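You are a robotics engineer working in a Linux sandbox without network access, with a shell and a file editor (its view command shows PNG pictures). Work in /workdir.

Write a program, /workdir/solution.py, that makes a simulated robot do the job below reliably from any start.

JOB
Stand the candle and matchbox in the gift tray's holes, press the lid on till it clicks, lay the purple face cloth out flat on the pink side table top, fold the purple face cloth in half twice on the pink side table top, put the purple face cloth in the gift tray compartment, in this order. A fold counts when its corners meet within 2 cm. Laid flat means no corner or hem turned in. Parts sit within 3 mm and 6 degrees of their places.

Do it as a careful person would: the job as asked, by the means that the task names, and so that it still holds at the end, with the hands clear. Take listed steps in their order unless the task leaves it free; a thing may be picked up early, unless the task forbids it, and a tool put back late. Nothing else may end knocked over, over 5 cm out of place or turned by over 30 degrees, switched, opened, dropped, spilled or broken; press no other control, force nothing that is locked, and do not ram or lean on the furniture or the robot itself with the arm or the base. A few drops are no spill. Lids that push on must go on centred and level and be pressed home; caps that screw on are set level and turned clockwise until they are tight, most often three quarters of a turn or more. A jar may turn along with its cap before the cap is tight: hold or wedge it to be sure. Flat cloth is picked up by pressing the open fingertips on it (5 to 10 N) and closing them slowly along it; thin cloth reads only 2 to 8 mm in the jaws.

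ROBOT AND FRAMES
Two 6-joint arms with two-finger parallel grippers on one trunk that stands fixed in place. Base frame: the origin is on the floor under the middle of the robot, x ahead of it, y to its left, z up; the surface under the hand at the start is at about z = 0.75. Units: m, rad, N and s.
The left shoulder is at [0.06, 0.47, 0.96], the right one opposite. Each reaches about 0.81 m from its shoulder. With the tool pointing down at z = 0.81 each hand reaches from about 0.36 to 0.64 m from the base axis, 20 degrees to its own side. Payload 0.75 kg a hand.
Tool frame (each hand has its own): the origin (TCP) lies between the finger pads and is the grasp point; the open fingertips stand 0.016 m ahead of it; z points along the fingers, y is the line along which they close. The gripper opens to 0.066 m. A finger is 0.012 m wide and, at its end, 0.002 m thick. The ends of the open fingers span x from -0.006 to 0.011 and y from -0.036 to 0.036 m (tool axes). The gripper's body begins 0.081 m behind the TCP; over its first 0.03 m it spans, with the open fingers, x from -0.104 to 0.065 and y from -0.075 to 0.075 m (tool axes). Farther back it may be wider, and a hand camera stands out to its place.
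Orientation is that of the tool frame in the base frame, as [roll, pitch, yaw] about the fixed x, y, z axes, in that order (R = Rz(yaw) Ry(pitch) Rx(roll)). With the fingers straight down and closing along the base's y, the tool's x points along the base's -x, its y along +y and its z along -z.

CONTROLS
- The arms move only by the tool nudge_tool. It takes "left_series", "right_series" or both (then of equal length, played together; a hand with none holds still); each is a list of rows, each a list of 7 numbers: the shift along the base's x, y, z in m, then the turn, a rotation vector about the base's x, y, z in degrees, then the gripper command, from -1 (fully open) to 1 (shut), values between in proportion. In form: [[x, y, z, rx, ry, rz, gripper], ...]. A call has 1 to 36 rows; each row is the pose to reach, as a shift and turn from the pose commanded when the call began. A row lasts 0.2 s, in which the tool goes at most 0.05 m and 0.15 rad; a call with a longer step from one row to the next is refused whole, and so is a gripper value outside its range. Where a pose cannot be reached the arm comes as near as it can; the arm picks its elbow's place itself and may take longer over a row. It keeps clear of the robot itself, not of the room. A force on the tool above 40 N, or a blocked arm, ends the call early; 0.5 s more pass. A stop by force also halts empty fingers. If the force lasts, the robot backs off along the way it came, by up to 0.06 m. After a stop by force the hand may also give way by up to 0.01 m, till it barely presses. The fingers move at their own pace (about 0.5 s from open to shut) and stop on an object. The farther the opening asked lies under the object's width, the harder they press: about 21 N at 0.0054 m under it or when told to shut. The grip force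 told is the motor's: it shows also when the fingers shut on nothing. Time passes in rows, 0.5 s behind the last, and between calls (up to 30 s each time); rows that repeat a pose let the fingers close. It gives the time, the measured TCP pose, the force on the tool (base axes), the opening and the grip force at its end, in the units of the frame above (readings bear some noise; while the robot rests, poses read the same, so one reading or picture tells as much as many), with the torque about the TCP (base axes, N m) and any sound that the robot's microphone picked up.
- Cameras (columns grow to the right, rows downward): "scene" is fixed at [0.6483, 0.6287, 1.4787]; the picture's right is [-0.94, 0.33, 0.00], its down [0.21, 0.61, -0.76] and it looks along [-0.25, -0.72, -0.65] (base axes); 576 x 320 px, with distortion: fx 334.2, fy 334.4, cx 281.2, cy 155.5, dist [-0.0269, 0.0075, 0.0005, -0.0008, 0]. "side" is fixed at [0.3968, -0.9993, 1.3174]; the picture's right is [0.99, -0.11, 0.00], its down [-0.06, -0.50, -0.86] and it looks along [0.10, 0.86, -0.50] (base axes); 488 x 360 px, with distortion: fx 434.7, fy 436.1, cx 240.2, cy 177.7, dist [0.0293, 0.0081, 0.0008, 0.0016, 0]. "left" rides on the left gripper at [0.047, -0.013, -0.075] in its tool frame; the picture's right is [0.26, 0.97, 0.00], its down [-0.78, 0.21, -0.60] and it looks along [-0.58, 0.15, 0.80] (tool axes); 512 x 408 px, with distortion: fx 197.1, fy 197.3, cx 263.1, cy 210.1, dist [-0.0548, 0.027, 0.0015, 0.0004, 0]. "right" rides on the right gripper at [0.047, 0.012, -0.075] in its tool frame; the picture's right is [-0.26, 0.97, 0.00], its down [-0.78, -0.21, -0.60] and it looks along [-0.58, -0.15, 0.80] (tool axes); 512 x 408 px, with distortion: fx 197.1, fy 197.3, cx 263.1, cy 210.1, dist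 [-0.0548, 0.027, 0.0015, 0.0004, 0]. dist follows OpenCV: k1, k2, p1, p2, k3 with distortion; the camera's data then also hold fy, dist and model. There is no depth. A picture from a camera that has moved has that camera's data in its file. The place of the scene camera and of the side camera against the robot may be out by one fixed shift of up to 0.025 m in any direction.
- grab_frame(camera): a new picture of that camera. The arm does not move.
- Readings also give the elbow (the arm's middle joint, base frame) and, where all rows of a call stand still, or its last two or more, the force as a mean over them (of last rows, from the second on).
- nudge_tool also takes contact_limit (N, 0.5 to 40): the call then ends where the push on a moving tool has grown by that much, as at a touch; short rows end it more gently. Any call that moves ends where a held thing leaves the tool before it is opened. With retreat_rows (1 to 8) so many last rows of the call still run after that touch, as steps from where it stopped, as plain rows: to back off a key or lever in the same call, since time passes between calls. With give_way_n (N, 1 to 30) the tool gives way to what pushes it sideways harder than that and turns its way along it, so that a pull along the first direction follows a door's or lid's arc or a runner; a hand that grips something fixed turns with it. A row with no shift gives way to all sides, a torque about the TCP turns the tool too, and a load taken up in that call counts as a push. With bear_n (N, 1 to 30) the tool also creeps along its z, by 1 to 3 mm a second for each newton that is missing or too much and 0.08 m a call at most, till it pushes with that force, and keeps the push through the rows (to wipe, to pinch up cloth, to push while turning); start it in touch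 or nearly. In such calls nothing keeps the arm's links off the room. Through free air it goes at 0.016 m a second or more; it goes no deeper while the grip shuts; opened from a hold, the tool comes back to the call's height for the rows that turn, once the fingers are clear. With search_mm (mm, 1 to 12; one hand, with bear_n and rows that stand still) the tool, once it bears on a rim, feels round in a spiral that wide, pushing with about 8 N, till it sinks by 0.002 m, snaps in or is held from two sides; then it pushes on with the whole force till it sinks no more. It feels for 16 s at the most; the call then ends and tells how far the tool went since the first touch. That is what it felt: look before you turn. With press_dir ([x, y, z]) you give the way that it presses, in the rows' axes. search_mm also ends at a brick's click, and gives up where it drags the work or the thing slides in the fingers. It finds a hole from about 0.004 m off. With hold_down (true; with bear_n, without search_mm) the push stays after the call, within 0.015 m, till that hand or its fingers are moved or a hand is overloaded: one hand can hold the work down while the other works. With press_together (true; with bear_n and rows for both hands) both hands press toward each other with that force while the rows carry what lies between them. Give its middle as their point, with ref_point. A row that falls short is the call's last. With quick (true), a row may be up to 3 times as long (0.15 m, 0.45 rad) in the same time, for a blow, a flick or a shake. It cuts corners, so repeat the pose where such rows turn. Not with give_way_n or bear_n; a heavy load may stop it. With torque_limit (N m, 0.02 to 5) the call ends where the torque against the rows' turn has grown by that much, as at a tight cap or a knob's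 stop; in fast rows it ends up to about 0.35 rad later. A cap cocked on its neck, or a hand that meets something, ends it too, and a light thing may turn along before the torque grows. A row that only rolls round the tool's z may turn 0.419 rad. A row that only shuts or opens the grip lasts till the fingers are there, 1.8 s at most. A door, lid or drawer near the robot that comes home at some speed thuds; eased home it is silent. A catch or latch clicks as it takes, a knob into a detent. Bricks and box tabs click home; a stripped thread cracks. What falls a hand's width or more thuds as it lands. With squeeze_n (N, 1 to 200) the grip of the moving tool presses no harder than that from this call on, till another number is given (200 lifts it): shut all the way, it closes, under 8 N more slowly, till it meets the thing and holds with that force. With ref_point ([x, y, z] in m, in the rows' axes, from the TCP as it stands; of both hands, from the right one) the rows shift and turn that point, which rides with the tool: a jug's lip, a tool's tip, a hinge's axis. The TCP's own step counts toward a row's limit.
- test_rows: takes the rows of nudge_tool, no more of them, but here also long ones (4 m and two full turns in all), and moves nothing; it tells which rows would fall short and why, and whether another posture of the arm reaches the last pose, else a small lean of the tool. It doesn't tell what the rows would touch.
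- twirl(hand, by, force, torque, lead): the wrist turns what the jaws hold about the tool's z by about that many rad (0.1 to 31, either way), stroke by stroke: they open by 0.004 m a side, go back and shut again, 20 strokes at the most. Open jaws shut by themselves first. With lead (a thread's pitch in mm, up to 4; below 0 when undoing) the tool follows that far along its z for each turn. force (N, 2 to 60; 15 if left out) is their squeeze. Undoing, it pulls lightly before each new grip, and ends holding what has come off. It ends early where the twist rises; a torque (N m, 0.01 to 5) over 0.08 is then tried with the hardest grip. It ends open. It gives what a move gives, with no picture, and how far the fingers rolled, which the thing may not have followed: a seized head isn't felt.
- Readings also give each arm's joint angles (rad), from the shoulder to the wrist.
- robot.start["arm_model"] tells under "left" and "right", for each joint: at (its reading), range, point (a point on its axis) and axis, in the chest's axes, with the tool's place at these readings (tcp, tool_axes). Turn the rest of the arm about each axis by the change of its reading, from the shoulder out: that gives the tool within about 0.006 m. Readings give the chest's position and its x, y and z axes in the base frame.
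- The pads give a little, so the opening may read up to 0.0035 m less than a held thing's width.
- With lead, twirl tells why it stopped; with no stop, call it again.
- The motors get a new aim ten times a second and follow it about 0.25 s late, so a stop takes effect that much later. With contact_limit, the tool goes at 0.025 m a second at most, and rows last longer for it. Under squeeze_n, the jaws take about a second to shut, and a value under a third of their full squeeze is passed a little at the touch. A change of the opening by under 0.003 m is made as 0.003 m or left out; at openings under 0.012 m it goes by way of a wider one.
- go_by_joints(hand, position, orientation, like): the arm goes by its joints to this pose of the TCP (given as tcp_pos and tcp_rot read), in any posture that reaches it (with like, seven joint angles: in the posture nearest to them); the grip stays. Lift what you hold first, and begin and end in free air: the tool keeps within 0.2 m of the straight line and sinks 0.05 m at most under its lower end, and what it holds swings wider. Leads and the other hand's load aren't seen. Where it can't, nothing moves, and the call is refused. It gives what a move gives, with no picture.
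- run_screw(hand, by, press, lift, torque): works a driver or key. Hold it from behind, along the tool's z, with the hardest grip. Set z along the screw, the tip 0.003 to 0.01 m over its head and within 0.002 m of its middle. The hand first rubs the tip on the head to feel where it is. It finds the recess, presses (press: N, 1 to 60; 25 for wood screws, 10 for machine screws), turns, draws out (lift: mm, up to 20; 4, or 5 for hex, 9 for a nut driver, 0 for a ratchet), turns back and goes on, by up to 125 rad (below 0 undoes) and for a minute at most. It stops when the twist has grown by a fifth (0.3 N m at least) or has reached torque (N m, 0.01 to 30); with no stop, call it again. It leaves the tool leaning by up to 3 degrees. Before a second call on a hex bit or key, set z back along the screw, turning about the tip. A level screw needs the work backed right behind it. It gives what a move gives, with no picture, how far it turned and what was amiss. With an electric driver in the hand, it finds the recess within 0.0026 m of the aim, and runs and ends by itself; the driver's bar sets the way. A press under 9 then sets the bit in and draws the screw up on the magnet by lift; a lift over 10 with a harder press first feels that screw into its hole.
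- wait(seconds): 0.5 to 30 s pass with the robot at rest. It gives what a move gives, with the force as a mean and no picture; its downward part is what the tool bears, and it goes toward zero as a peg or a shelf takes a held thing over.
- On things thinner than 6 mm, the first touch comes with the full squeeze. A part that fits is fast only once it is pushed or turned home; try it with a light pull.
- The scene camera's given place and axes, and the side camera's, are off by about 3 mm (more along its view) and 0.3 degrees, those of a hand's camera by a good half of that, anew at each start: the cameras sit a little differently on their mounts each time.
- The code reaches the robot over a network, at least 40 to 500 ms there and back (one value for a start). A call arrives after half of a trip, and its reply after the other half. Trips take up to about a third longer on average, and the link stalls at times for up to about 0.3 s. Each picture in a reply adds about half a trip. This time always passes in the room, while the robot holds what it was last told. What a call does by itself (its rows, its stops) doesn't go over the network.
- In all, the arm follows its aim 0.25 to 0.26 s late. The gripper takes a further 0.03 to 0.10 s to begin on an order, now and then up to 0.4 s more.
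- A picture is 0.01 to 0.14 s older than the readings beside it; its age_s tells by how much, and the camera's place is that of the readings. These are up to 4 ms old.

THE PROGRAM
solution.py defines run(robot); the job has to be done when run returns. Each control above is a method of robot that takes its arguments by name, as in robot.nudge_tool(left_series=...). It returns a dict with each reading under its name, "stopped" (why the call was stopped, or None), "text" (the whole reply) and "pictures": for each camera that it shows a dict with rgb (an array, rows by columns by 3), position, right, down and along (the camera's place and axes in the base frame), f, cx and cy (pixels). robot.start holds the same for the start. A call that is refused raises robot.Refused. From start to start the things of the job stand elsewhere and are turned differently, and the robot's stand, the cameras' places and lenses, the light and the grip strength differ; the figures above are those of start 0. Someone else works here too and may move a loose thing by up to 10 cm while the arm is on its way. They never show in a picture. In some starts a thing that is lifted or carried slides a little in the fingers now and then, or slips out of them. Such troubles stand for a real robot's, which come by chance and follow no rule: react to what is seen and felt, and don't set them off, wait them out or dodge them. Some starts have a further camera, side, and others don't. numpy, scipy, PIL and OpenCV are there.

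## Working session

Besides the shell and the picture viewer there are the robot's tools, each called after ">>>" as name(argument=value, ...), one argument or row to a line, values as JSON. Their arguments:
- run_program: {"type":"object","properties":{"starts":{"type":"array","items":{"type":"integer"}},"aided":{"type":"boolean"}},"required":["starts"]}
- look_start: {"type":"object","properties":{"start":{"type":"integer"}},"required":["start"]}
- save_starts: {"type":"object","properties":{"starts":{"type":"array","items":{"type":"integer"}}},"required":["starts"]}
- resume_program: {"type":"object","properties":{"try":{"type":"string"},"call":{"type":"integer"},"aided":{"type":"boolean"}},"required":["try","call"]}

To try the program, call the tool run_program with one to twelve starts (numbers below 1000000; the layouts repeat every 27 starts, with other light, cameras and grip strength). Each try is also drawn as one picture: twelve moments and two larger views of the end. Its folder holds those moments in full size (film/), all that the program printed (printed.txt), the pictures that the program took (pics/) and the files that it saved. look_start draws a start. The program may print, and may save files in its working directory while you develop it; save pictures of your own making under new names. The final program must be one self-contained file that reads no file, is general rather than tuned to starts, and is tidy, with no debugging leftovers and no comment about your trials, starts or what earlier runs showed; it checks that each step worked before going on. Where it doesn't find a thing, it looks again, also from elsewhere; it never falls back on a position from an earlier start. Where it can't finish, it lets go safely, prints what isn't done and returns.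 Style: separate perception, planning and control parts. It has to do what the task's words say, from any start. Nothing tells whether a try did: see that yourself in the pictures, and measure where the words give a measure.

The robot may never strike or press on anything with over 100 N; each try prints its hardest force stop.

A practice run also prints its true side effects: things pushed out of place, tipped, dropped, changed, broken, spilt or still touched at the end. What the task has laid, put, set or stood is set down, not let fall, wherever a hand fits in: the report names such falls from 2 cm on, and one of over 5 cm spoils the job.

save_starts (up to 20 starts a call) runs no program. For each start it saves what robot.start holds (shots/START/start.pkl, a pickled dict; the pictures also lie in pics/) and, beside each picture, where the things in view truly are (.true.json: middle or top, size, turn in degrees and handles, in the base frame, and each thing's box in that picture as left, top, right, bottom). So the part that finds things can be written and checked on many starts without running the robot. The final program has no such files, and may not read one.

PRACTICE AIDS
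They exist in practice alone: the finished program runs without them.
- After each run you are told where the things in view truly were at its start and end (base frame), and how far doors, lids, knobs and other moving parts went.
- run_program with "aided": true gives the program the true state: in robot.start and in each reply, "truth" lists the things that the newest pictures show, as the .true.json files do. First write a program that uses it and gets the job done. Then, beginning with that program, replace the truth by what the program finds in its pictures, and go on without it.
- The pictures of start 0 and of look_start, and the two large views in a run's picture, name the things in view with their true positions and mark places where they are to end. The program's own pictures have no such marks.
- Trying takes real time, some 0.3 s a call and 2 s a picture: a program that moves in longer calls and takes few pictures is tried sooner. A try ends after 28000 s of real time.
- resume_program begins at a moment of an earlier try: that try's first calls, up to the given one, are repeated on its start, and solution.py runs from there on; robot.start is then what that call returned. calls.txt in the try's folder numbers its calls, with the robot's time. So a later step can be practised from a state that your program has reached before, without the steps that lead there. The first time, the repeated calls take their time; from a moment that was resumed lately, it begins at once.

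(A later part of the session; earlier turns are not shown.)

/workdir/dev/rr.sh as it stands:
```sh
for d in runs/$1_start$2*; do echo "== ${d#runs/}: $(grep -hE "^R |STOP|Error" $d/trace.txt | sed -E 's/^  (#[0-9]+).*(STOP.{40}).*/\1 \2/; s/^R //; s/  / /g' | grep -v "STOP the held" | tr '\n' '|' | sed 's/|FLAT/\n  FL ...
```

>>> run_program(
  starts=[79,80,81,82,83,84,85,86,87,88,89,90],
  aided=true,
)

```text
start 79: the program ran to its end; ended at 344 s after 246 calls; force stops 0; side effects: none; picture: runs/030_start79/film.png
truly, at the start (base frame, m): lavender tin candle middle [0.597, -0.19, 0.776], turned 120.0 degrees; teal matchbox middle [0.394, -0.396, 0.768], turned -158.0 degrees; gold tin lid middle [0.629, -0.289, 0.758], turned 66.0 degrees; purple face cloth middle [0.594, -0.48, 0.772], its own corners [[0.576, -0.415, 0.757], [0.543, -0.512, 0.753], [0.676, -0.607, 0.753], [0.612, -0.38, 0.754]], 34% lying open; pink side table top top [0.533, -0.058, 0.75], turned -90.0 degrees; gift tray compartment top [0.412, -0.141, 0.755], turned -90.0 degrees; wooden gift tray middle [0.412, -0.18, 0.762], turned -90.0 degrees; toy frog middle [0.702, 0.053, 0.814], turned -104.0 degrees; toy mouse middle [0.708, 0.104, 0.803], turned -104.0 degrees; toy crab middle [0.698, 0.176, 0.797], turned -98.0 degrees; toy duck middle [0.71, 0.138, 0.792], turned -98.0 degrees; toy owl middle [0.762, 0.051, 0.846], turned -104.0 degrees; toy lamb middle [0.698, 0.212, 0.796], turned -98.0 degrees; toy pig middle [0.761, 0.099, 0.847], turned -104.0 degrees; clear display stand middle [0.734, 0.126, 0.783], turned -90.0 degrees; pink bauble middle [0.655, 0.28, 0.785], turned -90.0 degrees
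truly, at the end (base frame, m): lavender tin candle middle [0.458, -0.275, 0.781], turned 118.0 degrees; teal matchbox middle [0.359, -0.276, 0.773], turned -90.0 degrees; gold tin lid middle [0.458, -0.275, 0.802], turned 75.0 degrees; purple face cloth middle [0.418, -0.139, 0.768], its own corners [[0.483, -0.08, 0.776], [0.486, -0.081, 0.758], [0.488, -0.079, 0.763], [0.485, -0.068, 0.769]], 26% lying open; pink side table top top [0.533, -0.058, 0.75], turned -90.0 degrees; gift tray compartment top [0.415, -0.138, 0.755], turned -90.0 degrees; wooden gift tray middle [0.415, -0.177, 0.762], turned -90.0 degrees; small film bag middle [0.494, 0.506, 0.752]; steel tweezers middle [0.318, 0.592, 0.754], turned 1.0 degrees; snow globe middle [0.67, 0.475, 0.894], turned -90.0 degrees; tweezers leaf middle [0.305, 0.6, 0.755], turned to -0.0 degrees (shut 6.0, open 0.0); white thread spool middle [0.647, 0.402, 0.778], turned -90.0 degrees; boxed eraser middle [0.656, 0.356, 0.782], turned -94.0 degrees; clear craft case lid middle [0.681, 0.341, 0.82], turned to -0.0 degrees (shut 0.0, open 170.0); pink bauble middle [0.655, 0.28, 0.785], turned -90.0 degrees; teal mini stamp middle [0.663, 0.399, 0.782], turned -90.0 degrees
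truly, parts that move: clear craft case lid turns from 0 (shut) to 170 (open) degrees: -0 at the start, -0 to -0 on the way, -0 at the end; upper organiser drawer slides from 0 (shut) to 62 (open) mm: 0 at the start, 0 to 0 on the way, 0 at the end; pale pink case lid turns from 0 (shut) to 170 (open) degrees: 0 at the start, 0 to 0 on the way, 0 at the end; bright pink case lid turns from 0 (shut) to 170 (open) degrees: 0 at the start, 0 to 0 on the way, 0 at the end; tweezers leaf turns from 6 (shut) to 0 (open) degrees: -0 at the start, -0 to -0 on the way, -0 at the end; pink table drawer slides from 0 (shut) to 210 (open) mm: 0 at the start, 0 to 0 on the way, 0 at the end
calls 246 real 555

start 80: the program ran to its end; ended at 429 s after 304 calls; force stops 0; side effects: none; picture: runs/030_start80/film.png
truly, at the start (base frame, m): lavender tin candle middle [0.622, -0.094, 0.776], turned 179.0 degrees; teal matchbox middle [0.357, -0.401, 0.768], turned 142.0 degrees; gold tin lid middle [0.587, -0.227, 0.758], turned -135.0 degrees; purple face cloth middle [0.585, -0.456, 0.772], its own corners [[0.612, -0.383, 0.755], [0.532, -0.446, 0.753], [0.563, -0.596, 0.753], [0.682, -0.401, 0.754]], 33% lying open; pink side table top top [0.533, -0.058, 0.75], turned -90.0 degrees; gift tray compartment top [0.412, -0.141, 0.755], turned -90.0 degrees; curled wax shaving middle [0.413, 0.596, 0.751], turned 50.0 degrees; curled wax shaving middle [0.415, 0.586, 0.751], turned 45.0 degrees; curled wax shaving middle [0.41, 0.611, 0.751], turned 33.0 degrees; pink glass bead middle [0.444, 0.567, 0.757], turned -50.0 degrees; curled wax shaving middle [0.402, 0.618, 0.751], turned 21.0 degrees; curled wax shaving middle [0.378, 0.579, 0.751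], turned -2.0 degrees; curled wax shaving middle [0.421, 0.58, 0.751], turned 47.0 degrees; curled wax shaving middle [0.405, 0.567, 0.751], turned 0.0 degrees; curled wax shaving middle [0.388, 0.568, 0.751], turned 105.0 degrees; curled wax shaving middle [0.378, 0.615, 0.751], turned 53.0 degrees
truly, at the end (base frame, m): lavender tin candle middle [0.45, -0.281, 0.781], turned 169.0 degrees; teal matchbox middle [0.352, -0.28, 0.773], turned -91.0 degrees; gold tin lid middle [0.45, -0.281, 0.802], turned -126.0 degrees; purple face cloth middle [0.409, -0.14, 0.768], its own corners [[0.471, -0.073, 0.758], [0.471, -0.075, 0.764], [0.472, -0.069, 0.769], [0.475, -0.08, 0.775]], 26% lying open; pink side table top top [0.533, -0.058, 0.75], turned -90.0 degrees; gift tray compartment top [0.41, -0.143, 0.755], turned -91.0 degrees; wooden gift tray middle [0.409, -0.182, 0.762], turned -91.0 degrees; small film bag middle [0.494, 0.506, 0.752]; snow globe middle [0.67, 0.475, 0.894], turned -90.0 degrees; white thread spool middle [0.647, 0.402, 0.778], turned -90.0 degrees; boxed eraser middle [0.656, 0.356, 0.782], turned -94.0 degrees; clear craft case lid middle [0.681, 0.341, 0.82], turned to -0.0 degrees (shut 0.0, open 170.0); pink bauble middle [0.655, 0.28, 0.785], turned -90.0 degrees; teal mini stamp middle [0.663, 0.399, 0.782], turned -90.0 degrees; upper organiser drawer middle [0.666, 0.477, 0.816], slid to 0.0 (shut 0.0, open 0.062); clear craft case middle [0.694, 0.341, 0.82], turned -90.0 degrees
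truly, parts that move: clear craft case lid turns from 0 (shut) to 170 (open) degrees: -0 at the start, -0 to -0 on the way, -0 at the end; upper organiser drawer slides from 0 (shut) to 62 (open) mm: 0 at the start, 0 to 0 on the way, 0 at the end; pale pink case lid turns from 0 (shut) to 170 (open) degrees: 0 at the start, 0 to 0 on the way, 0 at the end; tweezers leaf turns from 6 (shut) to 0 (open) degrees: -0 at the start, -0 to -0 on the way, -0 at the end; bright pink case lid turns from 0 (shut) to 170 (open) degrees: 0 at the start, 0 to 0 on the way, 0 at the end; lower organiser drawer slides from 0 (shut) to 62 (open) mm: 0 at the start, 0 to 0 on the way, 0 at the end; pink table drawer slides from 0 (shut) to 210 (open) mm: 0 at the start, 0 to 0 on the way, 0 at the end
calls 304 real 793

start 81: the program ran to its end; ended at 483 s after 326 calls; force stops 0; side effects: none; picture: runs/030_start81/film.png
truly, at the start (base frame, m): lavender tin candle middle [0.584, -0.228, 0.776], turned -41.0 degrees; teal matchbox middle [0.33, -0.478, 0.768], turned 66.0 degrees; gold tin lid middle [0.432, -0.414, 0.758], turned -152.0 degrees; purple face cloth middle [0.615, -0.498, 0.77], its own corners [[0.635, -0.425, 0.756], [0.559, -0.487, 0.753], [0.598, -0.641, 0.753], [0.712, -0.435, 0.754]], 36% lying open; pink side table top top [0.533, -0.058, 0.75], turned -90.0 degrees; gift tray compartment top [0.412, -0.141, 0.755], turned -90.0 degrees; wooden gift tray middle [0.412, -0.18, 0.762], turned -90.0 degrees; toy frog middle [0.702, 0.053, 0.814], turned -104.0 degrees
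truly, at the end (base frame, m): lavender tin candle middle [0.454, -0.278, 0.781], turned -38.0 degrees; teal matchbox middle [0.356, -0.279, 0.773], turned 89.0 degrees; gold tin lid middle [0.455, -0.278, 0.803], turned -134.0 degrees; purple face cloth middle [0.413, -0.142, 0.768], its own corners [[0.483, -0.096, 0.765], [0.478, -0.065, 0.759], [0.482, -0.08, 0.775], [0.481, -0.086, 0.762]], 25% lying open; pink side table top top [0.533, -0.058, 0.75], turned -90.0 degrees; gift tray compartment top [0.412, -0.141, 0.755], turned -90.0 degrees; wooden gift tray middle [0.412, -0.18, 0.762], turned -90.0 degrees; small film bag middle [0.493, 0.506, 0.752]; steel tweezers middle [0.318, 0.592, 0.754], turned 1.0 degrees; snow globe middle [0.669, 0.475, 0.894], turned -90.0 degrees; tweezers leaf middle [0.305, 0.601, 0.755], turned to -0.0 degrees (shut 6.0, open 0.0); white thread spool middle [0.646, 0.402, 0.778], turned -90.0 degrees; boxed eraser middle [0.656, 0.356, 0.782], turned -94.0 degrees; clear craft case lid middle [0.681, 0.341, 0.82], turned to -0.0 degrees (shut 0.0, open 170.0); pink bauble middle [0.655, 0.28, 0.785], turned -90.0 degrees; teal mini stamp middle [0.663, 0.399, 0.782], turned -90.0 degrees
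truly, parts that move: clear craft case lid turns from 0 (shut) to 170 (open) degrees: -0 at the start, -0 to -0 on the way, -0 at the end; upper organiser drawer slides from 0 (shut) to 62 (open) mm: 0 at the start, 0 to 0 on the way, 0 at the end; pale pink case lid turns from 0 (shut) to 170 (open) degrees: 0 at the start, 0 to 0 on the way, 0 at the end; lower organiser drawer slides from 0 (shut) to 62 (open) mm: 0 at the start, 0 to 0 on the way, 0 at the end; tweezers leaf turns from 6 (shut) to 0 (open) degrees: -0 at the start, -0 to -0 on the way, -0 at the end; pink table drawer slides from 0 (shut) to 210 (open) mm: 0 at the start, 0 to 0 on the way, 0 at the end; bright pink case lid turns from 0 (shut) to 170 (open) degrees: 0 at the start, 0 to 0 on the way, 0 at the end
calls 326 real 871

start 82: the program ran to its end; ended at 760 s after 504 calls; force stops 0; side effects: none; picture: runs/030_start82/film.png
truly, at the start (base frame, m): lavender tin candle middle [0.589, -0.046, 0.776], turned 149.0 degrees; teal matchbox middle [0.445, -0.405, 0.768], turned -145.0 degrees; gold tin lid middle [0.367, -0.4, 0.758], turned 74.0 degrees; purple face cloth middle [0.598, -0.505, 0.77], its own corners [[0.608, -0.43, 0.754], [0.541, -0.504, 0.753], [0.599, -0.648, 0.753], [0.687, -0.429, 0.754]], 34% lying open; pink side table top top [0.533, -0.058, 0.75], turned -90.0 degrees; gift tray compartment top [0.412, -0.141, 0.755], turned -90.0 degrees; pink glass bead middle [0.444, 0.567, 0.757], turned -50.0 degrees; curled wax shaving middle [0.415, 0.586, 0.751], turned 45.0 degrees; curled wax shaving middle [0.405, 0.567, 0.751], turned 0.0 degrees; curled wax shaving middle [0.421, 0.58, 0.751], turned 47.0 degrees; curled wax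 shaving middle [0.419, 0.566, 0.751], turned 38.0 degrees; curled wax shaving middle [0.413, 0.596, 0.751], turned 50.0 degrees; curled wax shaving middle [0.388, 0.568, 0.751], turned 105.0 degrees; curled wax shaving middle [0.378, 0.579, 0.751], turned -2.0 degrees; curled wax shaving middle [0.379, 0.568, 0.751], turned 81.0 degrees; green resin bow middle [0.444, 0.593, 0.752], turned -110.0 degrees
truly, at the end (base frame, m): lavender tin candle middle [0.453, -0.278, 0.781], turned 139.0 degrees; teal matchbox middle [0.355, -0.278, 0.773], turned -90.0 degrees; gold tin lid middle [0.453, -0.278, 0.802], turned 89.0 degrees; purple face cloth middle [0.41, -0.138, 0.769], its own corners [[0.477, -0.074, 0.758], [0.484, -0.082, 0.775], [0.474, -0.073, 0.769], [0.469, -0.076, 0.764]], 26% lying open; pink side table top top [0.533, -0.058, 0.75], turned -90.0 degrees; gift tray compartment top [0.412, -0.14, 0.755], turned -90.0 degrees; wooden gift tray middle [0.412, -0.179, 0.762], turned -90.0 degrees; small film bag middle [0.494, 0.506, 0.752]; snow globe middle [0.67, 0.475, 0.894], turned -90.0 degrees; steel tweezers middle [0.318, 0.592, 0.754], turned 1.0 degrees; white thread spool middle [0.647, 0.402, 0.778], turned -90.0 degrees; boxed eraser middle [0.656, 0.356, 0.782], turned -94.0 degrees; clear craft case lid middle [0.681, 0.341, 0.82], turned to -0.0 degrees (shut 0.0, open 170.0); pink bauble middle [0.655, 0.28, 0.785], turned -90.0 degrees; teal mini stamp middle [0.663, 0.399, 0.782], turned -90.0 degrees; upper organiser drawer middle [0.666, 0.477, 0.816], slid to 0.0 (shut 0.0, open 0.062)
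truly, parts that move: clear craft case lid turns from 0 (shut) to 170 (open) degrees: -0 at the start, -0 to -0 on the way, -0 at the end; upper organiser drawer slides from 0 (shut) to 62 (open) mm: 0 at the start, 0 to 0 on the way, 0 at the end; pale pink case lid turns from 0 (shut) to 170 (open) degrees: 0 at the start, 0 to 0 on the way, 0 at the end; bright pink case lid turns from 0 (shut) to 170 (open) degrees: 0 at the start, 0 to 0 on the way, 0 at the end; tweezers leaf turns from 6 (shut) to 0 (open) degrees: -0 at the start, -0 to -0 on the way, -0 at the end; pink table drawer slides from 0 (shut) to 210 (open) mm: 0 at the start, 0 to 0 on the way, 0 at the end; lower organiser drawer slides from 0 (shut) to 62 (open) mm: 0 at the start, 0 to 0 on the way, 0 at the end
calls 504 real 1389

start 83: the program ran to its end; ended at 676 s after 447 calls; force stops 0; side effects: none; picture: runs/030_start83/film.png
truly, at the start (base frame, m): lavender tin candle middle [0.577, -0.106, 0.776], turned 156.0 degrees; teal matchbox middle [0.417, -0.405, 0.768], turned 165.0 degrees; gold tin lid middle [0.588, -0.258, 0.758], turned 160.0 degrees; purple face cloth middle [0.511, -0.474, 0.771], its own corners [[0.517, -0.407, 0.753], [0.452, -0.481, 0.753], [0.551, -0.613, 0.753], [0.572, -0.386, 0.754]], 33% lying open; pink side table top top [0.533, -0.058, 0.75], turned -90.0 degrees; gift tray compartment top [0.412, -0.141, 0.755], turned -90.0 degrees; wooden gift tray middle [0.412, -0.18, 0.762], turned -90.0 degrees; toy frog middle [0.702, 0.053, 0.814], turned -104.0 degrees
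truly, at the end (base frame, m): lavender tin candle middle [0.456, -0.278, 0.781], turned 146.0 degrees; teal matchbox middle [0.357, -0.278, 0.773], turned -90.0 degrees; gold tin lid middle [0.456, -0.278, 0.802], turned 163.0 degrees; purple face cloth middle [0.411, -0.136, 0.768], its own corners [[0.479, -0.066, 0.769], [0.477, -0.071, 0.764], [0.477, -0.072, 0.758], [0.479, -0.08, 0.776]], 25% lying open; pink side table top top [0.533, -0.058, 0.75], turned -90.0 degrees; gift tray compartment top [0.413, -0.14, 0.755], turned -90.0 degrees; wooden gift tray middle [0.413, -0.179, 0.762], turned -90.0 degrees; small film bag middle [0.494, 0.506, 0.752]; snow globe middle [0.67, 0.475, 0.894], turned -90.0 degrees; steel tweezers middle [0.318, 0.592, 0.754], turned 1.0 degrees; white thread spool middle [0.647, 0.402, 0.778], turned -90.0 degrees; boxed eraser middle [0.656, 0.356, 0.782], turned -94.0 degrees; clear craft case lid middle [0.681, 0.341, 0.82], turned to -0.0 degrees (shut 0.0, open 170.0); pink bauble middle [0.655, 0.28, 0.785], turned -90.0 degrees; teal mini stamp middle [0.663, 0.399, 0.782], turned -90.0 degrees; upper organiser drawer middle [0.666, 0.477, 0.816], slid to 0.0 (shut 0.0, open 0.062)
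truly, parts that move: clear craft case lid turns from 0 (shut) to 170 (open) degrees: -0 at the start, -0 to -0 on the way, -0 at the end; upper organiser drawer slides from 0 (shut) to 62 (open) mm: 0 at the start, 0 to 0 on the way, 0 at the end; bright pink case lid turns from 0 (shut) to 170 (open) degrees: 0 at the start, 0 to 0 on the way, 0 at the end; pale pink case lid turns from 0 (shut) to 170 (open) degrees: 0 at the start, 0 to 0 on the way, 0 at the end; pink table drawer slides from 0 (shut) to 210 (open) mm: 0 at the start, 0 to 0 on the way, 0 at the end; tweezers leaf turns from 6 (shut) to 0 (open) degrees: -0 at the start, -0 to -0 on the way, -0 at the end; lower organiser drawer slides from 0 (shut) to 62 (open) mm: 0 at the start, 0 to 0 on the way, 0 at the end
calls 447 real 1232

start 84: the program ran to its end; ended at 425 s after 301 calls; force stops 1, the hardest at 44 N; side effects: none; picture: runs/030_start84/film.png
truly, at the start (base frame, m): lavender tin candle middle [0.609, -0.122, 0.776], turned 155.0 degrees; teal matchbox middle [0.446, -0.404, 0.768], turned 56.0 degrees; gold tin lid middle [0.616, -0.286, 0.758], turned 146.0 degrees; purple face cloth middle [0.622, -0.488, 0.771], its own corners [[0.595, -0.413, 0.756], [0.572, -0.511, 0.753], [0.69, -0.614, 0.753], [0.663, -0.389, 0.754]], 33% lying open; pink side table top top [0.533, -0.058, 0.75], turned -90.0 degrees; gift tray compartment top [0.412, -0.141, 0.755], turned -90.0 degrees; wooden gift tray middle [0.412, -0.18, 0.762], turned -90.0 degrees; toy frog middle [0.702, 0.053, 0.814], turned -104.0 degrees; toy mouse middle [0.708, 0.104, 0.803], turned -104.0 degrees; toy duck middle [0.71, 0.138, 0.792], turned -98.0 degrees; toy crab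 middle [0.698, 0.176, 0.797], turned -98.0 degrees; toy owl middle [0.762, 0.051, 0.846], turned -104.0 degrees; toy pig middle [0.761, 0.099, 0.847], turned -104.0 degrees; toy lamb middle [0.698, 0.212, 0.796], turned -98.0 degrees; clear display stand middle [0.734, 0.126, 0.783], turned -90.0 degrees
truly, at the end (base frame, m): lavender tin candle middle [0.514, -0.294, 0.781], turned 142.0 degrees; teal matchbox middle [0.475, -0.405, 0.757], turned 48.0 degrees; gold tin lid middle [0.616, -0.286, 0.758], turned 146.0 degrees; purple face cloth middle [0.622, -0.488, 0.771], its own corners [[0.595, -0.413, 0.756], [0.572, -0.511, 0.753], [0.69, -0.614, 0.753], [0.663, -0.389, 0.754]], 33% lying open; pink side table top top [0.533, -0.058, 0.75], turned -90.0 degrees; gift tray compartment top [0.493, -0.151, 0.755], turned -99.0 degrees; wooden gift tray middle [0.487, -0.189, 0.762], turned -99.0 degrees; small film bag middle [0.493, 0.506, 0.752]; pink table drawer middle [0.427, 0.387, 0.675], slid to 0.0 (shut 0.0, open 0.21); snow globe middle [0.669, 0.475, 0.894], turned -90.0 degrees; steel tweezers middle [0.318, 0.592, 0.754], turned 1.0 degrees; boxed eraser middle [0.656, 0.356, 0.782], turned -94.0 degrees; clear craft case lid middle [0.681, 0.341, 0.82], turned to -0.0 degrees (shut 0.0, open 170.0); tweezers leaf middle [0.305, 0.601, 0.755], turned to -0.0 degrees (shut 6.0, open 0.0); pink bauble middle [0.655, 0.28, 0.785], turned -90.0 degrees; upper organiser drawer middle [0.666, 0.477, 0.816], slid to 0.0 (shut 0.0, open 0.062)
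truly, parts that move: pink table drawer slides from 0 (shut) to 210 (open) mm: 0 at the start, 0 to 0 on the way, 0 at the end; tweezers leaf turns from 6 (shut) to 0 (open) degrees: -0 at the start, -0 to -0 on the way, -0 at the end; clear craft case lid turns from 0 (shut) to 170 (open) degrees: -0 at the start, -0 to -0 on the way, -0 at the end; upper organiser drawer slides from 0 (shut) to 62 (open) mm: 0 at the start, 0 to 0 on the way, 0 at the end
Stopped: the matchbox is not in its place. Not done: stand the matchbox in its slot; put the lid on; press the lid home; lay the cloth out and fold it twice; put the cloth in the compartment.
calls 301 real 440

start 85: the program ran to its end; ended at 457 s after 315 calls; force stops 0; side effects: none; picture: runs/030_start85/film.png
truly, at the start (base frame, m): lavender tin candle middle [0.646, -0.11, 0.776], turned 77.0 degrees; teal matchbox middle [0.365, -0.434, 0.768], turned -150.0 degrees; gold tin lid middle [0.599, -0.24, 0.758], turned -167.0 degrees; purple face cloth middle [0.549, -0.515, 0.772], its own corners [[0.561, -0.436, 0.757], [0.497, -0.514, 0.753], [0.554, -0.656, 0.753], [0.638, -0.444, 0.755]], 33% lying open; pink side table top top [0.533, -0.058, 0.75], turned -90.0 degrees; gift tray compartment top [0.412, -0.141, 0.755], turned -90.0 degrees; wooden gift tray middle [0.412, -0.18, 0.762], turned -90.0 degrees; toy frog middle [0.702, 0.053, 0.814], turned -104.0 degrees; toy mouse middle [0.708, 0.104, 0.803], turned -104.0 degrees; toy duck middle [0.71, 0.138, 0.792], turned -98.0 degrees; toy crab middle [0.698, 0.176, 0.797], turned -98.0 degrees; toy owl middle [0.762, 0.051, 0.846], turned -104.0 degrees; toy lamb middle [0.698, 0.212, 0.796], turned -98.0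 degrees; toy pig middle [0.761, 0.099, 0.847], turned -104.0 degrees; clear display stand middle [0.734, 0.126, 0.783], turned -90.0 degrees; pink bauble middle [0.655, 0.28, 0.785], turned -90.0 degrees
truly, at the end (base frame, m): lavender tin candle middle [0.452, -0.279, 0.781], turned 72.0 degrees; teal matchbox middle [0.355, -0.279, 0.773], turned -91.0 degrees; gold tin lid middle [0.452, -0.279, 0.802], turned -152.0 degrees; purple face cloth middle [0.408, -0.139, 0.768], its own corners [[0.473, -0.07, 0.759], [0.471, -0.081, 0.779], [0.473, -0.07, 0.77], [0.47, -0.073, 0.764]], 25% lying open; pink side table top top [0.533, -0.058, 0.75], turned -90.0 degrees; gift tray compartment top [0.412, -0.141, 0.755], turned -91.0 degrees; wooden gift tray middle [0.412, -0.18, 0.762], turned -91.0 degrees; small film bag middle [0.494, 0.506, 0.752]; snow globe middle [0.67, 0.475, 0.894], turned -90.0 degrees; white thread spool middle [0.647, 0.402, 0.778], turned -90.0 degrees; boxed eraser middle [0.656, 0.356, 0.782], turned -94.0 degrees; clear craft case lid middle [0.681, 0.341, 0.82], turned to -0.0 degrees (shut 0.0, open 170.0); pink bauble middle [0.655, 0.28, 0.785], turned -90.0 degrees; teal mini stamp middle [0.663, 0.399, 0.782], turned -90.0 degrees; upper organiser drawer middle [0.666, 0.477, 0.816], slid to 0.0 (shut 0.0, open 0.062); clear craft case middle [0.694, 0.341, 0.82], turned -90.0 degrees
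truly, parts that move: clear craft case lid turns from 0 (shut) to 170 (open) degrees: -0 at the start, -0 to -0 on the way, -0 at the end; upper organiser drawer slides from 0 (shut) to 62 (open) mm: 0 at the start, 0 to 0 on the way, 0 at the end; tweezers leaf turns from 6 (shut) to 0 (open) degrees: -0 at the start, -0 to -0 on the way, -0 at the end; bright pink case lid turns from 0 (shut) to 170 (open) degrees: 0 at the start, 0 to 0 on the way, 0 at the end; pink table drawer slides from 0 (shut) to 210 (open) mm: 0 at the start, 0 to 0 on the way, 0 at the end; pale pink case lid turns from 0 (shut) to 170 (open) degrees: 0 at the start, 0 to 0 on the way, 0 at the end
calls 315 real 791

start 86: the program ran to its end; ended at 333 s after 247 calls; force stops 0; side effects: none; picture: runs/030_start86/film.png
truly, at the start (base frame, m): lavender tin candle middle [0.611, -0.149, 0.776], turned -18.0 degrees; teal matchbox middle [0.462, -0.452, 0.768], turned -38.0 degrees; gold tin lid middle [0.596, -0.263, 0.758], turned -99.0 degrees; purple face cloth middle [0.589, -0.503, 0.773], its own corners [[0.588, -0.426, 0.753], [0.544, -0.511, 0.753], [0.623, -0.64, 0.753], [0.658, -0.42, 0.754]], 32% lying open; pink side table top top [0.533, -0.058, 0.75], turned -90.0 degrees; gift tray compartment top [0.412, -0.141, 0.755], turned -90.0 degrees; wooden gift tray middle [0.412, -0.18, 0.762], turned -90.0 degrees; toy frog middle [0.702, 0.053, 0.814], turned -104.0 degrees; toy mouse middle [0.708, 0.104, 0.803], turned -104.0 degrees; toy duck middle [0.71, 0.138, 0.792], turned -98.0 degrees; toy crab middle [0.698, 0.176, 0.797], turned -98.0 degrees; toy owl middle [0.762, 0.051, 0.846], turned -104.0 degrees; toy lamb middle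 [0.698, 0.212, 0.796], turned -98.0 degrees; toy pig middle [0.761, 0.099, 0.847], turned -104.0 degrees; clear display stand middle [0.734, 0.126, 0.783], turned -90.0 degrees; pink bauble middle [0.655, 0.28, 0.785], turned -90.0 degrees
truly, at the end (base frame, m): lavender tin candle middle [0.455, -0.278, 0.781], turned -21.0 degrees; teal matchbox middle [0.358, -0.278, 0.773], turned 90.0 degrees; gold tin lid middle [0.455, -0.278, 0.802], turned -93.0 degrees; purple face cloth middle [0.411, -0.133, 0.768], its own corners [[0.479, -0.07, 0.769], [0.474, -0.068, 0.764], [0.477, -0.065, 0.758], [0.469, -0.075, 0.787]], 26% lying open; pink side table top top [0.533, -0.058, 0.75], turned -90.0 degrees; gift tray compartment top [0.413, -0.14, 0.755], turned -90.0 degrees; wooden gift tray middle [0.413, -0.179, 0.762], turned -90.0 degrees; small film bag middle [0.494, 0.506, 0.752]; pink table drawer middle [0.427, 0.387, 0.675], slid to 0.0 (shut 0.0, open 0.21); steel tweezers middle [0.318, 0.592, 0.754], turned 1.0 degrees; snow globe middle [0.67, 0.475, 0.894], turned -90.0 degrees; tweezers leaf middle [0.305, 0.6, 0.755], turned to -0.0 degrees (shut 6.0, open 0.0); white thread spool middle [0.647, 0.402, 0.778], turned -90.0 degrees; boxed eraser middle [0.656, 0.356, 0.782], turned -94.0 degrees; clear craft case lid middle [0.681, 0.341, 0.82], turned to -0.0 degrees (shut 0.0, open 170.0); pink bauble middle [0.655, 0.28, 0.785], turned -90.0 degrees
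truly, parts that move: pink table drawer slides from 0 (shut) to 210 (open) mm: 0 at the start, 0 to 0 on the way, 0 at the end; tweezers leaf turns from 6 (shut) to 0 (open) degrees: -0 at the start, -0 to -0 on the way, -0 at the end; clear craft case lid turns from 0 (shut) to 170 (open) degrees: -0 at the start, -0 to -0 on the way, -0 at the end; upper organiser drawer slides from 0 (shut) to 62 (open) mm: 0 at the start, 0 to 0 on the way, 0 at the end; bright pink case lid turns from 0 (shut) to 170 (open) degrees: 0 at the start, 0 to 0 on the way, 0 at the end; pale pink case lid turns from 0 (shut) to 170 (open) degrees: 0 at the start, 0 to 0 on the way, 0 at the end
calls 247 real 522

start 87: the program ran to its end; ended at 519 s after 354 calls; force stops 0; side effects: none; picture: runs/030_start87/film.png
truly, at the start (base frame, m): lavender tin candle middle [0.633, -0.135, 0.776], turned -25.0 degrees; teal matchbox middle [0.393, -0.534, 0.768], turned -17.0 degrees; gold tin lid middle [0.614, -0.313, 0.758], turned -158.0 degrees; purple face cloth middle [0.603, -0.441, 0.771], its own corners [[0.589, -0.372, 0.756], [0.55, -0.466, 0.753], [0.669, -0.578, 0.753], [0.626, -0.353, 0.753]], 35% lying open; pink side table top top [0.533, -0.058, 0.75], turned -90.0 degrees; gift tray compartment top [0.412, -0.141, 0.755], turned -90.0 degrees; wooden gift tray middle [0.412, -0.18, 0.762], turned -90.0 degrees; toy frog middle [0.702, 0.053, 0.814], turned -104.0 degrees
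truly, at the end (base frame, m): lavender tin candle middle [0.45, -0.277, 0.781], turned -37.0 degrees; teal matchbox middle [0.352, -0.276, 0.773], turned 89.0 degrees; gold tin lid middle [0.45, -0.277, 0.802], turned -103.0 degrees; purple face cloth middle [0.404, -0.134, 0.768], its own corners [[0.471, -0.068, 0.761], [0.467, -0.073, 0.776], [0.464, -0.064, 0.77], [0.461, -0.065, 0.764]], 25% lying open; pink side table top top [0.533, -0.058, 0.75], turned -90.0 degrees; gift tray compartment top [0.41, -0.139, 0.755], turned -91.0 degrees; wooden gift tray middle [0.409, -0.178, 0.762], turned -91.0 degrees; small film bag middle [0.494, 0.506, 0.752]; snow globe middle [0.67, 0.475, 0.894], turned -90.0 degrees; white thread spool middle [0.647, 0.402, 0.778], turned -90.0 degrees; boxed eraser middle [0.656, 0.356, 0.782], turned -94.0 degrees; clear craft case lid middle [0.681, 0.341, 0.82], turned to -0.0 degrees (shut 0.0, open 170.0); pink bauble middle [0.655, 0.28, 0.785], turned -90.0 degrees; teal mini stamp middle [0.663, 0.399, 0.782], turned -90.0 degrees; upper organiser drawer middle [0.666, 0.477, 0.816], slid to 0.0 (shut 0.0, open 0.062); clear craft case middle [0.694, 0.341, 0.82], turned -90.0 degrees
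truly, parts that move: clear craft case lid turns from 0 (shut) to 170 (open) degrees: -0 at the start, -0 to -0 on the way, -0 at the end; pale pink case lid turns from 0 (shut) to 170 (open) degrees: 0 at the start, 0 to 0 on the way, 0 at the end; bright pink case lid turns from 0 (shut) to 170 (open) degrees: 0 at the start, 0 to 0 on the way, 0 at the end; lower organiser drawer slides from 0 (shut) to 62 (open) mm: 0 at the start, 0 to 0 on the way, 0 at the end; tweezers leaf turns from 6 (shut) to 0 (open) degrees: -0 at the start, -0 to -0 on the way, -0 at the end; upper organiser drawer slides from 0 (shut) to 62 (open) mm: 0 at the start, 0 to 0 on the way, 0 at the end; pink table drawer slides from 0 (shut) to 210 (open) mm: 0 at the start, 0 to 0 on the way, 0 at the end
calls 354 real 925

start 88: the program ran to its end; ended at 484 s after 300 calls; force stops 0; side effects: none; picture: runs/030_start88/film.png
truly, at the start (base frame, m): lavender tin candle middle [0.57, -0.056, 0.776], turned 151.0 degrees; teal matchbox middle [0.449, -0.411, 0.768], turned -36.0 degrees; gold tin lid middle [0.591, -0.218, 0.758], turned 179.0 degrees; purple face cloth middle [0.605, -0.474, 0.771], its own corners [[0.616, -0.398, 0.758], [0.549, -0.474, 0.753], [0.606, -0.617, 0.753], [0.69, -0.403, 0.754]], 34% lying open; pink side table top top [0.533, -0.058, 0.75], turned -90.0 degrees; gift tray compartment top [0.412, -0.141, 0.755], turned -90.0 degrees; curled wax shaving middle [0.413, 0.596, 0.751], turned 50.0 degrees; curled wax shaving middle [0.41, 0.611, 0.751], turned 33.0 degrees; curled wax shaving middle [0.415, 0.586, 0.751], turned 45.0 degrees; curled wax shaving middle [0.402, 0.618, 0.751], turned 21.0 degrees; curled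 wax shaving middle [0.378, 0.615, 0.751], turned 53.0 degrees; curled wax shaving middle [0.421, 0.58, 0.751], turned 47.0 degrees; curled wax shaving middle [0.378, 0.579, 0.751], turned -2.0 degrees; pink glass bead middle [0.444, 0.567, 0.757], turned -50.0 degrees; curled wax shaving middle [0.405, 0.567, 0.751], turned 0.0 degrees; curled wax shaving middle [0.388, 0.568, 0.751], turned 105.0 degrees
truly, at the end (base frame, m): lavender tin candle middle [0.455, -0.28, 0.781], turned 139.0 degrees; teal matchbox middle [0.357, -0.28, 0.773], turned 90.0 degrees; gold tin lid middle [0.455, -0.28, 0.802], turned 180.0 degrees; purple face cloth middle [0.408, -0.138, 0.769], its own corners [[0.469, -0.065, 0.758], [0.464, -0.069, 0.764], [0.466, -0.066, 0.769], [0.47, -0.076, 0.774]], 26% lying open; pink side table top top [0.533, -0.058, 0.75], turned -90.0 degrees; gift tray compartment top [0.413, -0.142, 0.755], turned -90.0 degrees; wooden gift tray middle [0.413, -0.181, 0.762], turned -90.0 degrees; small film bag middle [0.494, 0.506, 0.752]; pink table drawer middle [0.427, 0.387, 0.675], slid to 0.0 (shut 0.0, open 0.21); steel tweezers middle [0.318, 0.592, 0.754], turned 1.0 degrees; snow globe middle [0.67, 0.475, 0.894], turned -90.0 degrees; tweezers leaf middle [0.305, 0.6, 0.755], turned to -0.0 degrees (shut 6.0, open 0.0); white thread spool middle [0.647, 0.402, 0.778], turned -90.0 degrees; boxed eraser middle [0.656, 0.356, 0.782], turned -94.0 degrees; clear craft case lid middle [0.681, 0.341, 0.82], turned to -0.0 degrees (shut 0.0, open 170.0); pink bauble middle [0.655, 0.28, 0.785], turned -90.0 degrees
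truly, parts that move: pink table drawer slides from 0 (shut) to 210 (open) mm: 0 at the start, 0 to 0 on the way, 0 at the end; tweezers leaf turns from 6 (shut) to 0 (open) degrees: -0 at the start, -0 to -0 on the way, -0 at the end; clear craft case lid turns from 0 (shut) to 170 (open) degrees: -0 at the start, -0 to -0 on the way, -0 at the end; upper organiser drawer slides from 0 (shut) to 62 (open) mm: 0 at the start, 0 to 0 on the way, 0 at the end; bright pink case lid turns from 0 (shut) to 170 (open) degrees: 0 at the start, 0 to 0 on the way, 0 at the end; pale pink case lid turns from 0 (shut) to 170 (open) degrees: 0 at the start, 0 to 0 on the way, 0 at the end; lower organiser drawer slides from 0 (shut) to 62 (open) mm: 0 at the start, 0 to 0 on the way, 0 at the end
calls 300 real 858

start 89: the program ran to its end; ended at 89 s after 70 calls; force stops 0; side effects: none; picture: runs/030_start89/film.png
truly, at the start (base frame, m): lavender tin candle middle [0.396, -0.38, 0.776], turned -14.0 degrees; teal matchbox middle [0.302, -0.418, 0.768], turned 175.0 degrees; gold tin lid middle [0.561, -0.233, 0.758], turned -83.0 degrees; purple face cloth middle [0.542, -0.493, 0.773], its own corners [[0.547, -0.416, 0.753], [0.497, -0.501, 0.753], [0.57, -0.63, 0.753], [0.622, -0.419, 0.755]], 32% lying open; pink side table top top [0.483, -0.058, 0.75], turned -90.0 degrees; gift tray compartment top [0.362, -0.141, 0.755], turned -90.0 degrees; wooden gift tray middle [0.362, -0.18, 0.762], turned -90.0 degrees; toy frog middle [0.652, 0.053, 0.814], turned -104.0 degrees; toy mouse middle [0.658, 0.104, 0.803], turned -104.0 degrees; toy duck middle [0.66, 0.138, 0.792], turned -98.0 degrees; toy owl middle [0.712, 0.051, 0.846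], turned -104.0 degrees; toy crab middle [0.648, 0.176, 0.797], turned -98.0 degrees; toy pig middle [0.711, 0.099, 0.847], turned -104.0 degrees; clear display stand middle [0.684, 0.126, 0.783], turned -90.0 degrees; toy lamb middle [0.648, 0.212, 0.796], turned -98.0 degrees; toy chick middle [0.712, 0.148, 0.847], turned -104.0 degrees
truly, at the end (base frame, m): lavender tin candle middle [0.387, -0.348, 0.786], turned 7.0 degrees; teal matchbox middle [0.302, -0.418, 0.768], turned 175.0 degrees; gold tin lid middle [0.561, -0.233, 0.758], turned -83.0 degrees; purple face cloth middle [0.542, -0.493, 0.773], its own corners [[0.547, -0.416, 0.753], [0.497, -0.501, 0.753], [0.57, -0.63, 0.753], [0.622, -0.419, 0.755]], 32% lying open; pink side table top top [0.483, -0.058, 0.75], turned -90.0 degrees; gift tray compartment top [0.362, -0.141, 0.755], turned -90.0 degrees; wooden gift tray middle [0.362, -0.18, 0.762], turned -90.0 degrees; small film bag middle [0.443, 0.506, 0.752]; snow globe middle [0.619, 0.475, 0.894], turned -90.0 degrees; boxed eraser middle [0.606, 0.356, 0.782], turned -94.0 degrees; steel tweezers middle [0.268, 0.592, 0.754], turned 1.0 degrees; clear craft case lid middle [0.631, 0.341, 0.82], turned to -0.0 degrees (shut 0.0, open 170.0); pink bauble middle [0.605, 0.28, 0.785], turned -90.0 degrees; upper organiser drawer middle [0.616, 0.477, 0.816], slid to 0.0 (shut 0.0, open 0.062); clear craft case middle [0.644, 0.341, 0.82], turned -90.0 degrees; candle tin middle [0.287, 0.639, 0.763], turned -90.0 degrees
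truly, parts that move: clear craft case lid turns from 0 (shut) to 170 (open) degrees: -0 at the start, -0 to -0 on the way, -0 at the end; upper organiser drawer slides from 0 (shut) to 62 (open) mm: 0 at the start, 0 to 0 on the way, 0 at the end
Stopped: the candle was not found standing on the table. Not done: stand the candle in its hole; stand the matchbox in its slot; put the lid on; press the lid home; lay the cloth out and fold it twice; put the cloth in the compartment.
calls 70 real 86

start 90: the program ran to its end; ended at 449 s after 279 calls; force stops 0; side effects: none; picture: runs/030_start90/film.png
truly, at the start (base frame, m): lavender tin candle middle [0.572, -0.156, 0.776], turned -130.0 degrees; teal matchbox middle [0.58, -0.246, 0.768], turned -173.0 degrees; gold tin lid middle [0.628, -0.32, 0.758], turned -125.0 degrees; purple face cloth middle [0.522, -0.507, 0.772], its own corners [[0.511, -0.437, 0.754], [0.475, -0.531, 0.753], [0.571, -0.641, 0.753], [0.578, -0.413, 0.754]], 33% lying open; pink side table top top [0.533, -0.058, 0.75], turned -90.0 degrees; gift tray compartment top [0.412, -0.141, 0.755], turned -90.0 degrees; wooden gift tray middle [0.412, -0.18, 0.762], turned -90.0 degrees; toy frog middle [0.702, 0.053, 0.814], turned -104.0 degrees; toy mouse middle [0.708, 0.104, 0.803], turned -104.0 degrees; toy duck middle [0.71, 0.138, 0.792], turned -98.0 degrees; toy crab middle [0.698, 0.176, 0.797], turned -98.0 degrees; toy owl middle [0.762, 0.051, 0.846], turned -104.0 degrees; toy pig middle [0.761, 0.099, 0.847], turned -104.0 degrees; clear display stand middle [0.734, 0.126, 0.783], turned -90.0 degrees; toy lamb middle [0.698, 0.212, 0.796], turned -98.0 degrees
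truly, at the end (base frame, m): lavender tin candle middle [0.45, -0.281, 0.781], turned -136.0 degrees; teal matchbox middle [0.352, -0.28, 0.773], turned -90.0 degrees; gold tin lid middle [0.45, -0.281, 0.803], turned -114.0 degrees; purple face cloth middle [0.409, -0.145, 0.768], its own corners [[0.481, -0.091, 0.777], [0.477, -0.082, 0.762], [0.479, -0.085, 0.768], [0.465, -0.075, 0.776]], 26% lying open; pink side table top top [0.533, -0.058, 0.75], turned -90.0 degrees; gift tray compartment top [0.41, -0.143, 0.755], turned -91.0 degrees; wooden gift tray middle [0.41, -0.182, 0.762], turned -91.0 degrees; small film bag middle [0.493, 0.506, 0.752]; steel tweezers middle [0.318, 0.592, 0.754], turned 1.0 degrees; snow globe middle [0.669, 0.475, 0.894], turned -90.0 degrees; white thread spool middle [0.646, 0.402, 0.778], turned -90.0 degrees; boxed eraser middle [0.656, 0.356, 0.782], turned -94.0 degrees; clear craft case lid middle [0.681, 0.341, 0.82], turned to -0.0 degrees (shut 0.0, open 170.0); pink bauble middle [0.655, 0.28, 0.785], turned -90.0 degrees; teal mini stamp middle [0.663, 0.399, 0.782], turned -90.0 degrees; upper organiser drawer middle [0.666, 0.477, 0.816], slid to 0.0 (shut 0.0, open 0.062)
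truly, parts that move: clear craft case lid turns from 0 (shut) to 170 (open) degrees: -0 at the start, -0 to -0 on the way, -0 at the end; upper organiser drawer slides from 0 (shut) to 62 (open) mm: 0 at the start, 0 to 0 on the way, 0 at the end; pale pink case lid turns from 0 (shut) to 170 (open) degrees: 0 at the start, 0 to 0 on the way, 0 at the end; bright pink case lid turns from 0 (shut) to 170 (open) degrees: 0 at the start, 0 to 0 on the way, 0 at the end; lower organiser drawer slides from 0 (shut) to 62 (open) mm: 0 at the start, 0 to 0 on the way, 0 at the end; pink table drawer slides from 0 (shut) to 210 (open) mm: 0 at the start, 0 to 0 on the way, 0 at the end; tweezers leaf turns from 6 (shut) to 0 (open) degrees: -0 at the start, -0 to -0 on the way, -0 at the end
calls 279 real 787
```

```bash
cd /workdir; sh dev/rr.sh 030
```

```text
== 030_start79: candle 38 [0,0,31] 0|matchbox 67 [0,-1,23] 0|lid 97 [0,0,53] 0|click 106
  FLAT 172 1.0 [23,59,305,326]|first [1,9] [-1,4]|second [-2,11,-9,1,1,2] 12|est 10.0 true 11|w [14.3]|pack [-1,13,-3,1,2,2] 13|at [4,4] 245|
== 030_start80: SLIP candle [2.2,-2.9,30] est-true [-1.4,-1.7,1.6]|candle 47 [0,0,31] 0|matchbox 76 [1,0,23] 0|nopick lid 83|SLIP lid [1.6,0.6,-120.7] est-true [0.6,-0.4,-1.5]|nothome lid 107|lid 124 [1,0,53] 0|click 130
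  FLAT 230 1.0 [26,38,293,323]|first [3,11] [2,-5]|second [2,3,-3,-5,1,-2] 9|est 7.4 true 9|w [14.7]|pack [1,4,4,-7,0,-2] 11|at [-4,1] 303|
== 030_start81: candle 38 [1,-1,31] 0|matchbox 67 [-1,0,23] 0|lid 95 [-1,0,53] 0|click 104
  FLAT 193 1.0 [22,63,308,328]|first [2,6] [1,3]|second [-4,29,-4,17,3,2] 29|est 11.4 true 30|w [11.3]|pack [-2,30,-2,17,3,2] 30|w [11.5]|pack [-4,30,-3,16,3,2] 30|w [11.2]|pack [-5,30,-3,16,3,2] 30|w [11.2]|pack [-3,21,1,6,2,-10] 31|at [4,0] 325|
== 030_start82: SLIP candle [2.4,-3.2,33.4] est-true [-2.8,-1.5,2.1]|candle 41 [0,0,31] 0|matchbox 69 [-1,0,23] 0|SLIP lid [2.5,-2.2,-104.5] est-true [0.1,0.3,0.5]|lid 108 [-1,0,53] 0|click 115
  FLAT 158 1.0 [36,63,308,332]|first [-7,8] [8,-3]|second [1,13,4,-3,6,0] 16|est 14.5 true 16|#263 STOP stopped in row 13 (left hand): the held
  FLAT 292 1.0 [18,49,291,326]|first [4,8] [1,2]|second [-4,14,-9,4,3,2] 15|est 13.9 true 14
  FLAT 411 0.99 [30,34,294,321]|first [-6,23] [-10,-2]|second [-1,1,3,0,-7,-2] 10|est 3.2 true 10|w [9.5]|pack [-1,1,5,-2,-6,-3] 11|w [12.6]|pack [-3,1,7,-8,-8,-2] 16|at [-3,5] 503|
== 030_start83: candle 35 [0,0,31] 0|matchbox 63 [0,0,23] 0|nopick lid 71|lid 100 [0,0,53] 0|click 110
  FLAT 153 0.98 [64,19,283,324]|first [-7,14] [2,-1]|second NO [47,-247,54,-261,2,-1] 267
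  FLAT 219 1.0 [20,69,307,327]|first [1,14] [4,-1]|second [0,8,-8,-6,6,-3] 16|est 14.0 true 16
  FLAT 372 1.0 [16,54,290,331]|first [-6,2] [1,0]|second [1,7,1,-7,1,1] 14|est 12.5 true 14|w [12.8]|pack [2,6,2,-8,0,1] 14|at [2,5] 446|
== 030_start84: nopick candle 17|candle 57 [-1,0,31] 0|SLIP matchbox [-1.5,-1.9,-284.2] est-true [0.5,1.2,0.3]|nothome matchbox 80|SLIP matchbox [-2.1,-0.5,-329.9] est-true [1.1,0.4,-1.3]|nothome matchbox 96|SLIP matchbox [-0.8,-0.9,-343.1] est-true [-1.2,-2.9,-6.1]|nothome matchbox 133|nothome matchbox 149|nothome matchbox 163|nothome matchbox 177|nothome matchbox 191|nothome matchbox 203|#228 STOP stopped in row 15 (right hand): the for|aside matchbox 231|refind 1.00|refind 1.00|matchbox NOT 237 [80,-114,7] 90|refind 1.00|refind 1.00|refind 1.00|nopick matchbox 248|refind 0.99|nopick matchbox 264|nopick matchbox 277|nopick matchbox 291|nopick matchbox 300|
== 030_start85: candle 43 [2,1,31] 0|matchbox 71 [2,0,23] 0|nopick lid 80|lid 109 [1,-1,53] 0|click 119
  FLAT 183 1.0 [21,39,284,331]|first [4,17] [-4,0]|second [2,2,-9,2,-1,-1] 11|est 9.6 true 9|w [11]|pack [2,3,-7,-1,-2,1] 10|w [11.4]|pack [1,5,-6,-1,-2,3] 9|w [11]|pack [1,5,-5,-2,-2,3] 9|w [11.4]|pack [0,0,-2,-11,-3,-3] 11|at [-6,1] 314|
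== 030_start86: candle 39 [0,0,31] 0|matchbox 68 [0,0,23] 0|lid 104 [0,1,53] 0|click 112
  FLAT 154 1.0 [-6,62,291,318]|first [2,19] [-4,1]|second [2,0,-9,-1,-1,0] 11|est 10.0 true 11|w [11.2]|pack [2,3,-10,0,-2,4] 12|w [11.8]|pack [2,-5,-8,-10,-3,-3] 13|at [-1,8] 246|
== 030_start87: nopick candle 22|SLIP candle [3.1,4.6,-46] est-true [3.4,0.1,-0.2]|candle 57 [1,0,31] 0|matchbox 89 [1,0,23] 0|lid 120 [1,0,53] 0|click 128
  FLAT 220 1.0 [-5,72,293,328]|first [0,16] [-8,6]|second [-6,7,-10,5,-8,8] 11|est 7.3 true 11|w [9.6]|pack [-7,8,-9,5,-9,9] 13|w [10.9]|pack [-6,10,-7,4,-9,10] 13|w [10.6]|pack [-7,9,-7,3,-9,10] 13|w [10.6]|pack [-7,4,-4,-5,-10,3] 10|at [-4,8] 353|
== 030_start88: SLIP candle [2.3,-2.8,29.5] est-true [-1.4,-1.6,2]|candle 37 [1,0,31] 0|matchbox 61 [0,0,23] 0|lid 96 [-1,0,53] 0|click 104
  FLAT 170 1.0 [24,46,305,316]|first [7,13] [-5,1]|second [0,2,-6,4,-2,1] 7|est 6.9 true 5|w [11.5]|pack [-1,5,-5,1,-4,4] 6|w [11.3]|pack [-1,5,-4,-1,-5,4] 7|w [11.3]|pack [-1,5,-4,-2,-5,4] 8|w [12]|pack [-3,-1,1,-11,-5,-4] 11|at [-5,8] 299|
== 030_start89: nopick candle 17|#30 STOP stopped in row 5 (right hand): the held|candle NOT 36 [-35,-135,26] 0|#49 STOP stopped in row 11 (right hand): the hel|candle NOT 55 [-17,-69,36] 37|
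== 030_start90: candle 42 [0,-1,31] 0|matchbox 73 [-1,0,23] 0|lid 104 [0,0,53] 0|click 105
  FLAT 188 1.0 [20,62,301,334]|first [-11,7] [-2,-2]|second [-13,9,0,-6,0,-3] 20|est 9.2 true 21|w [11.7]|pack [-11,9,0,-6,1,-3] 19|w [12.2]|pack [-12,7,4,-9,2,-3] 23|at [-1,-1] 278|
```

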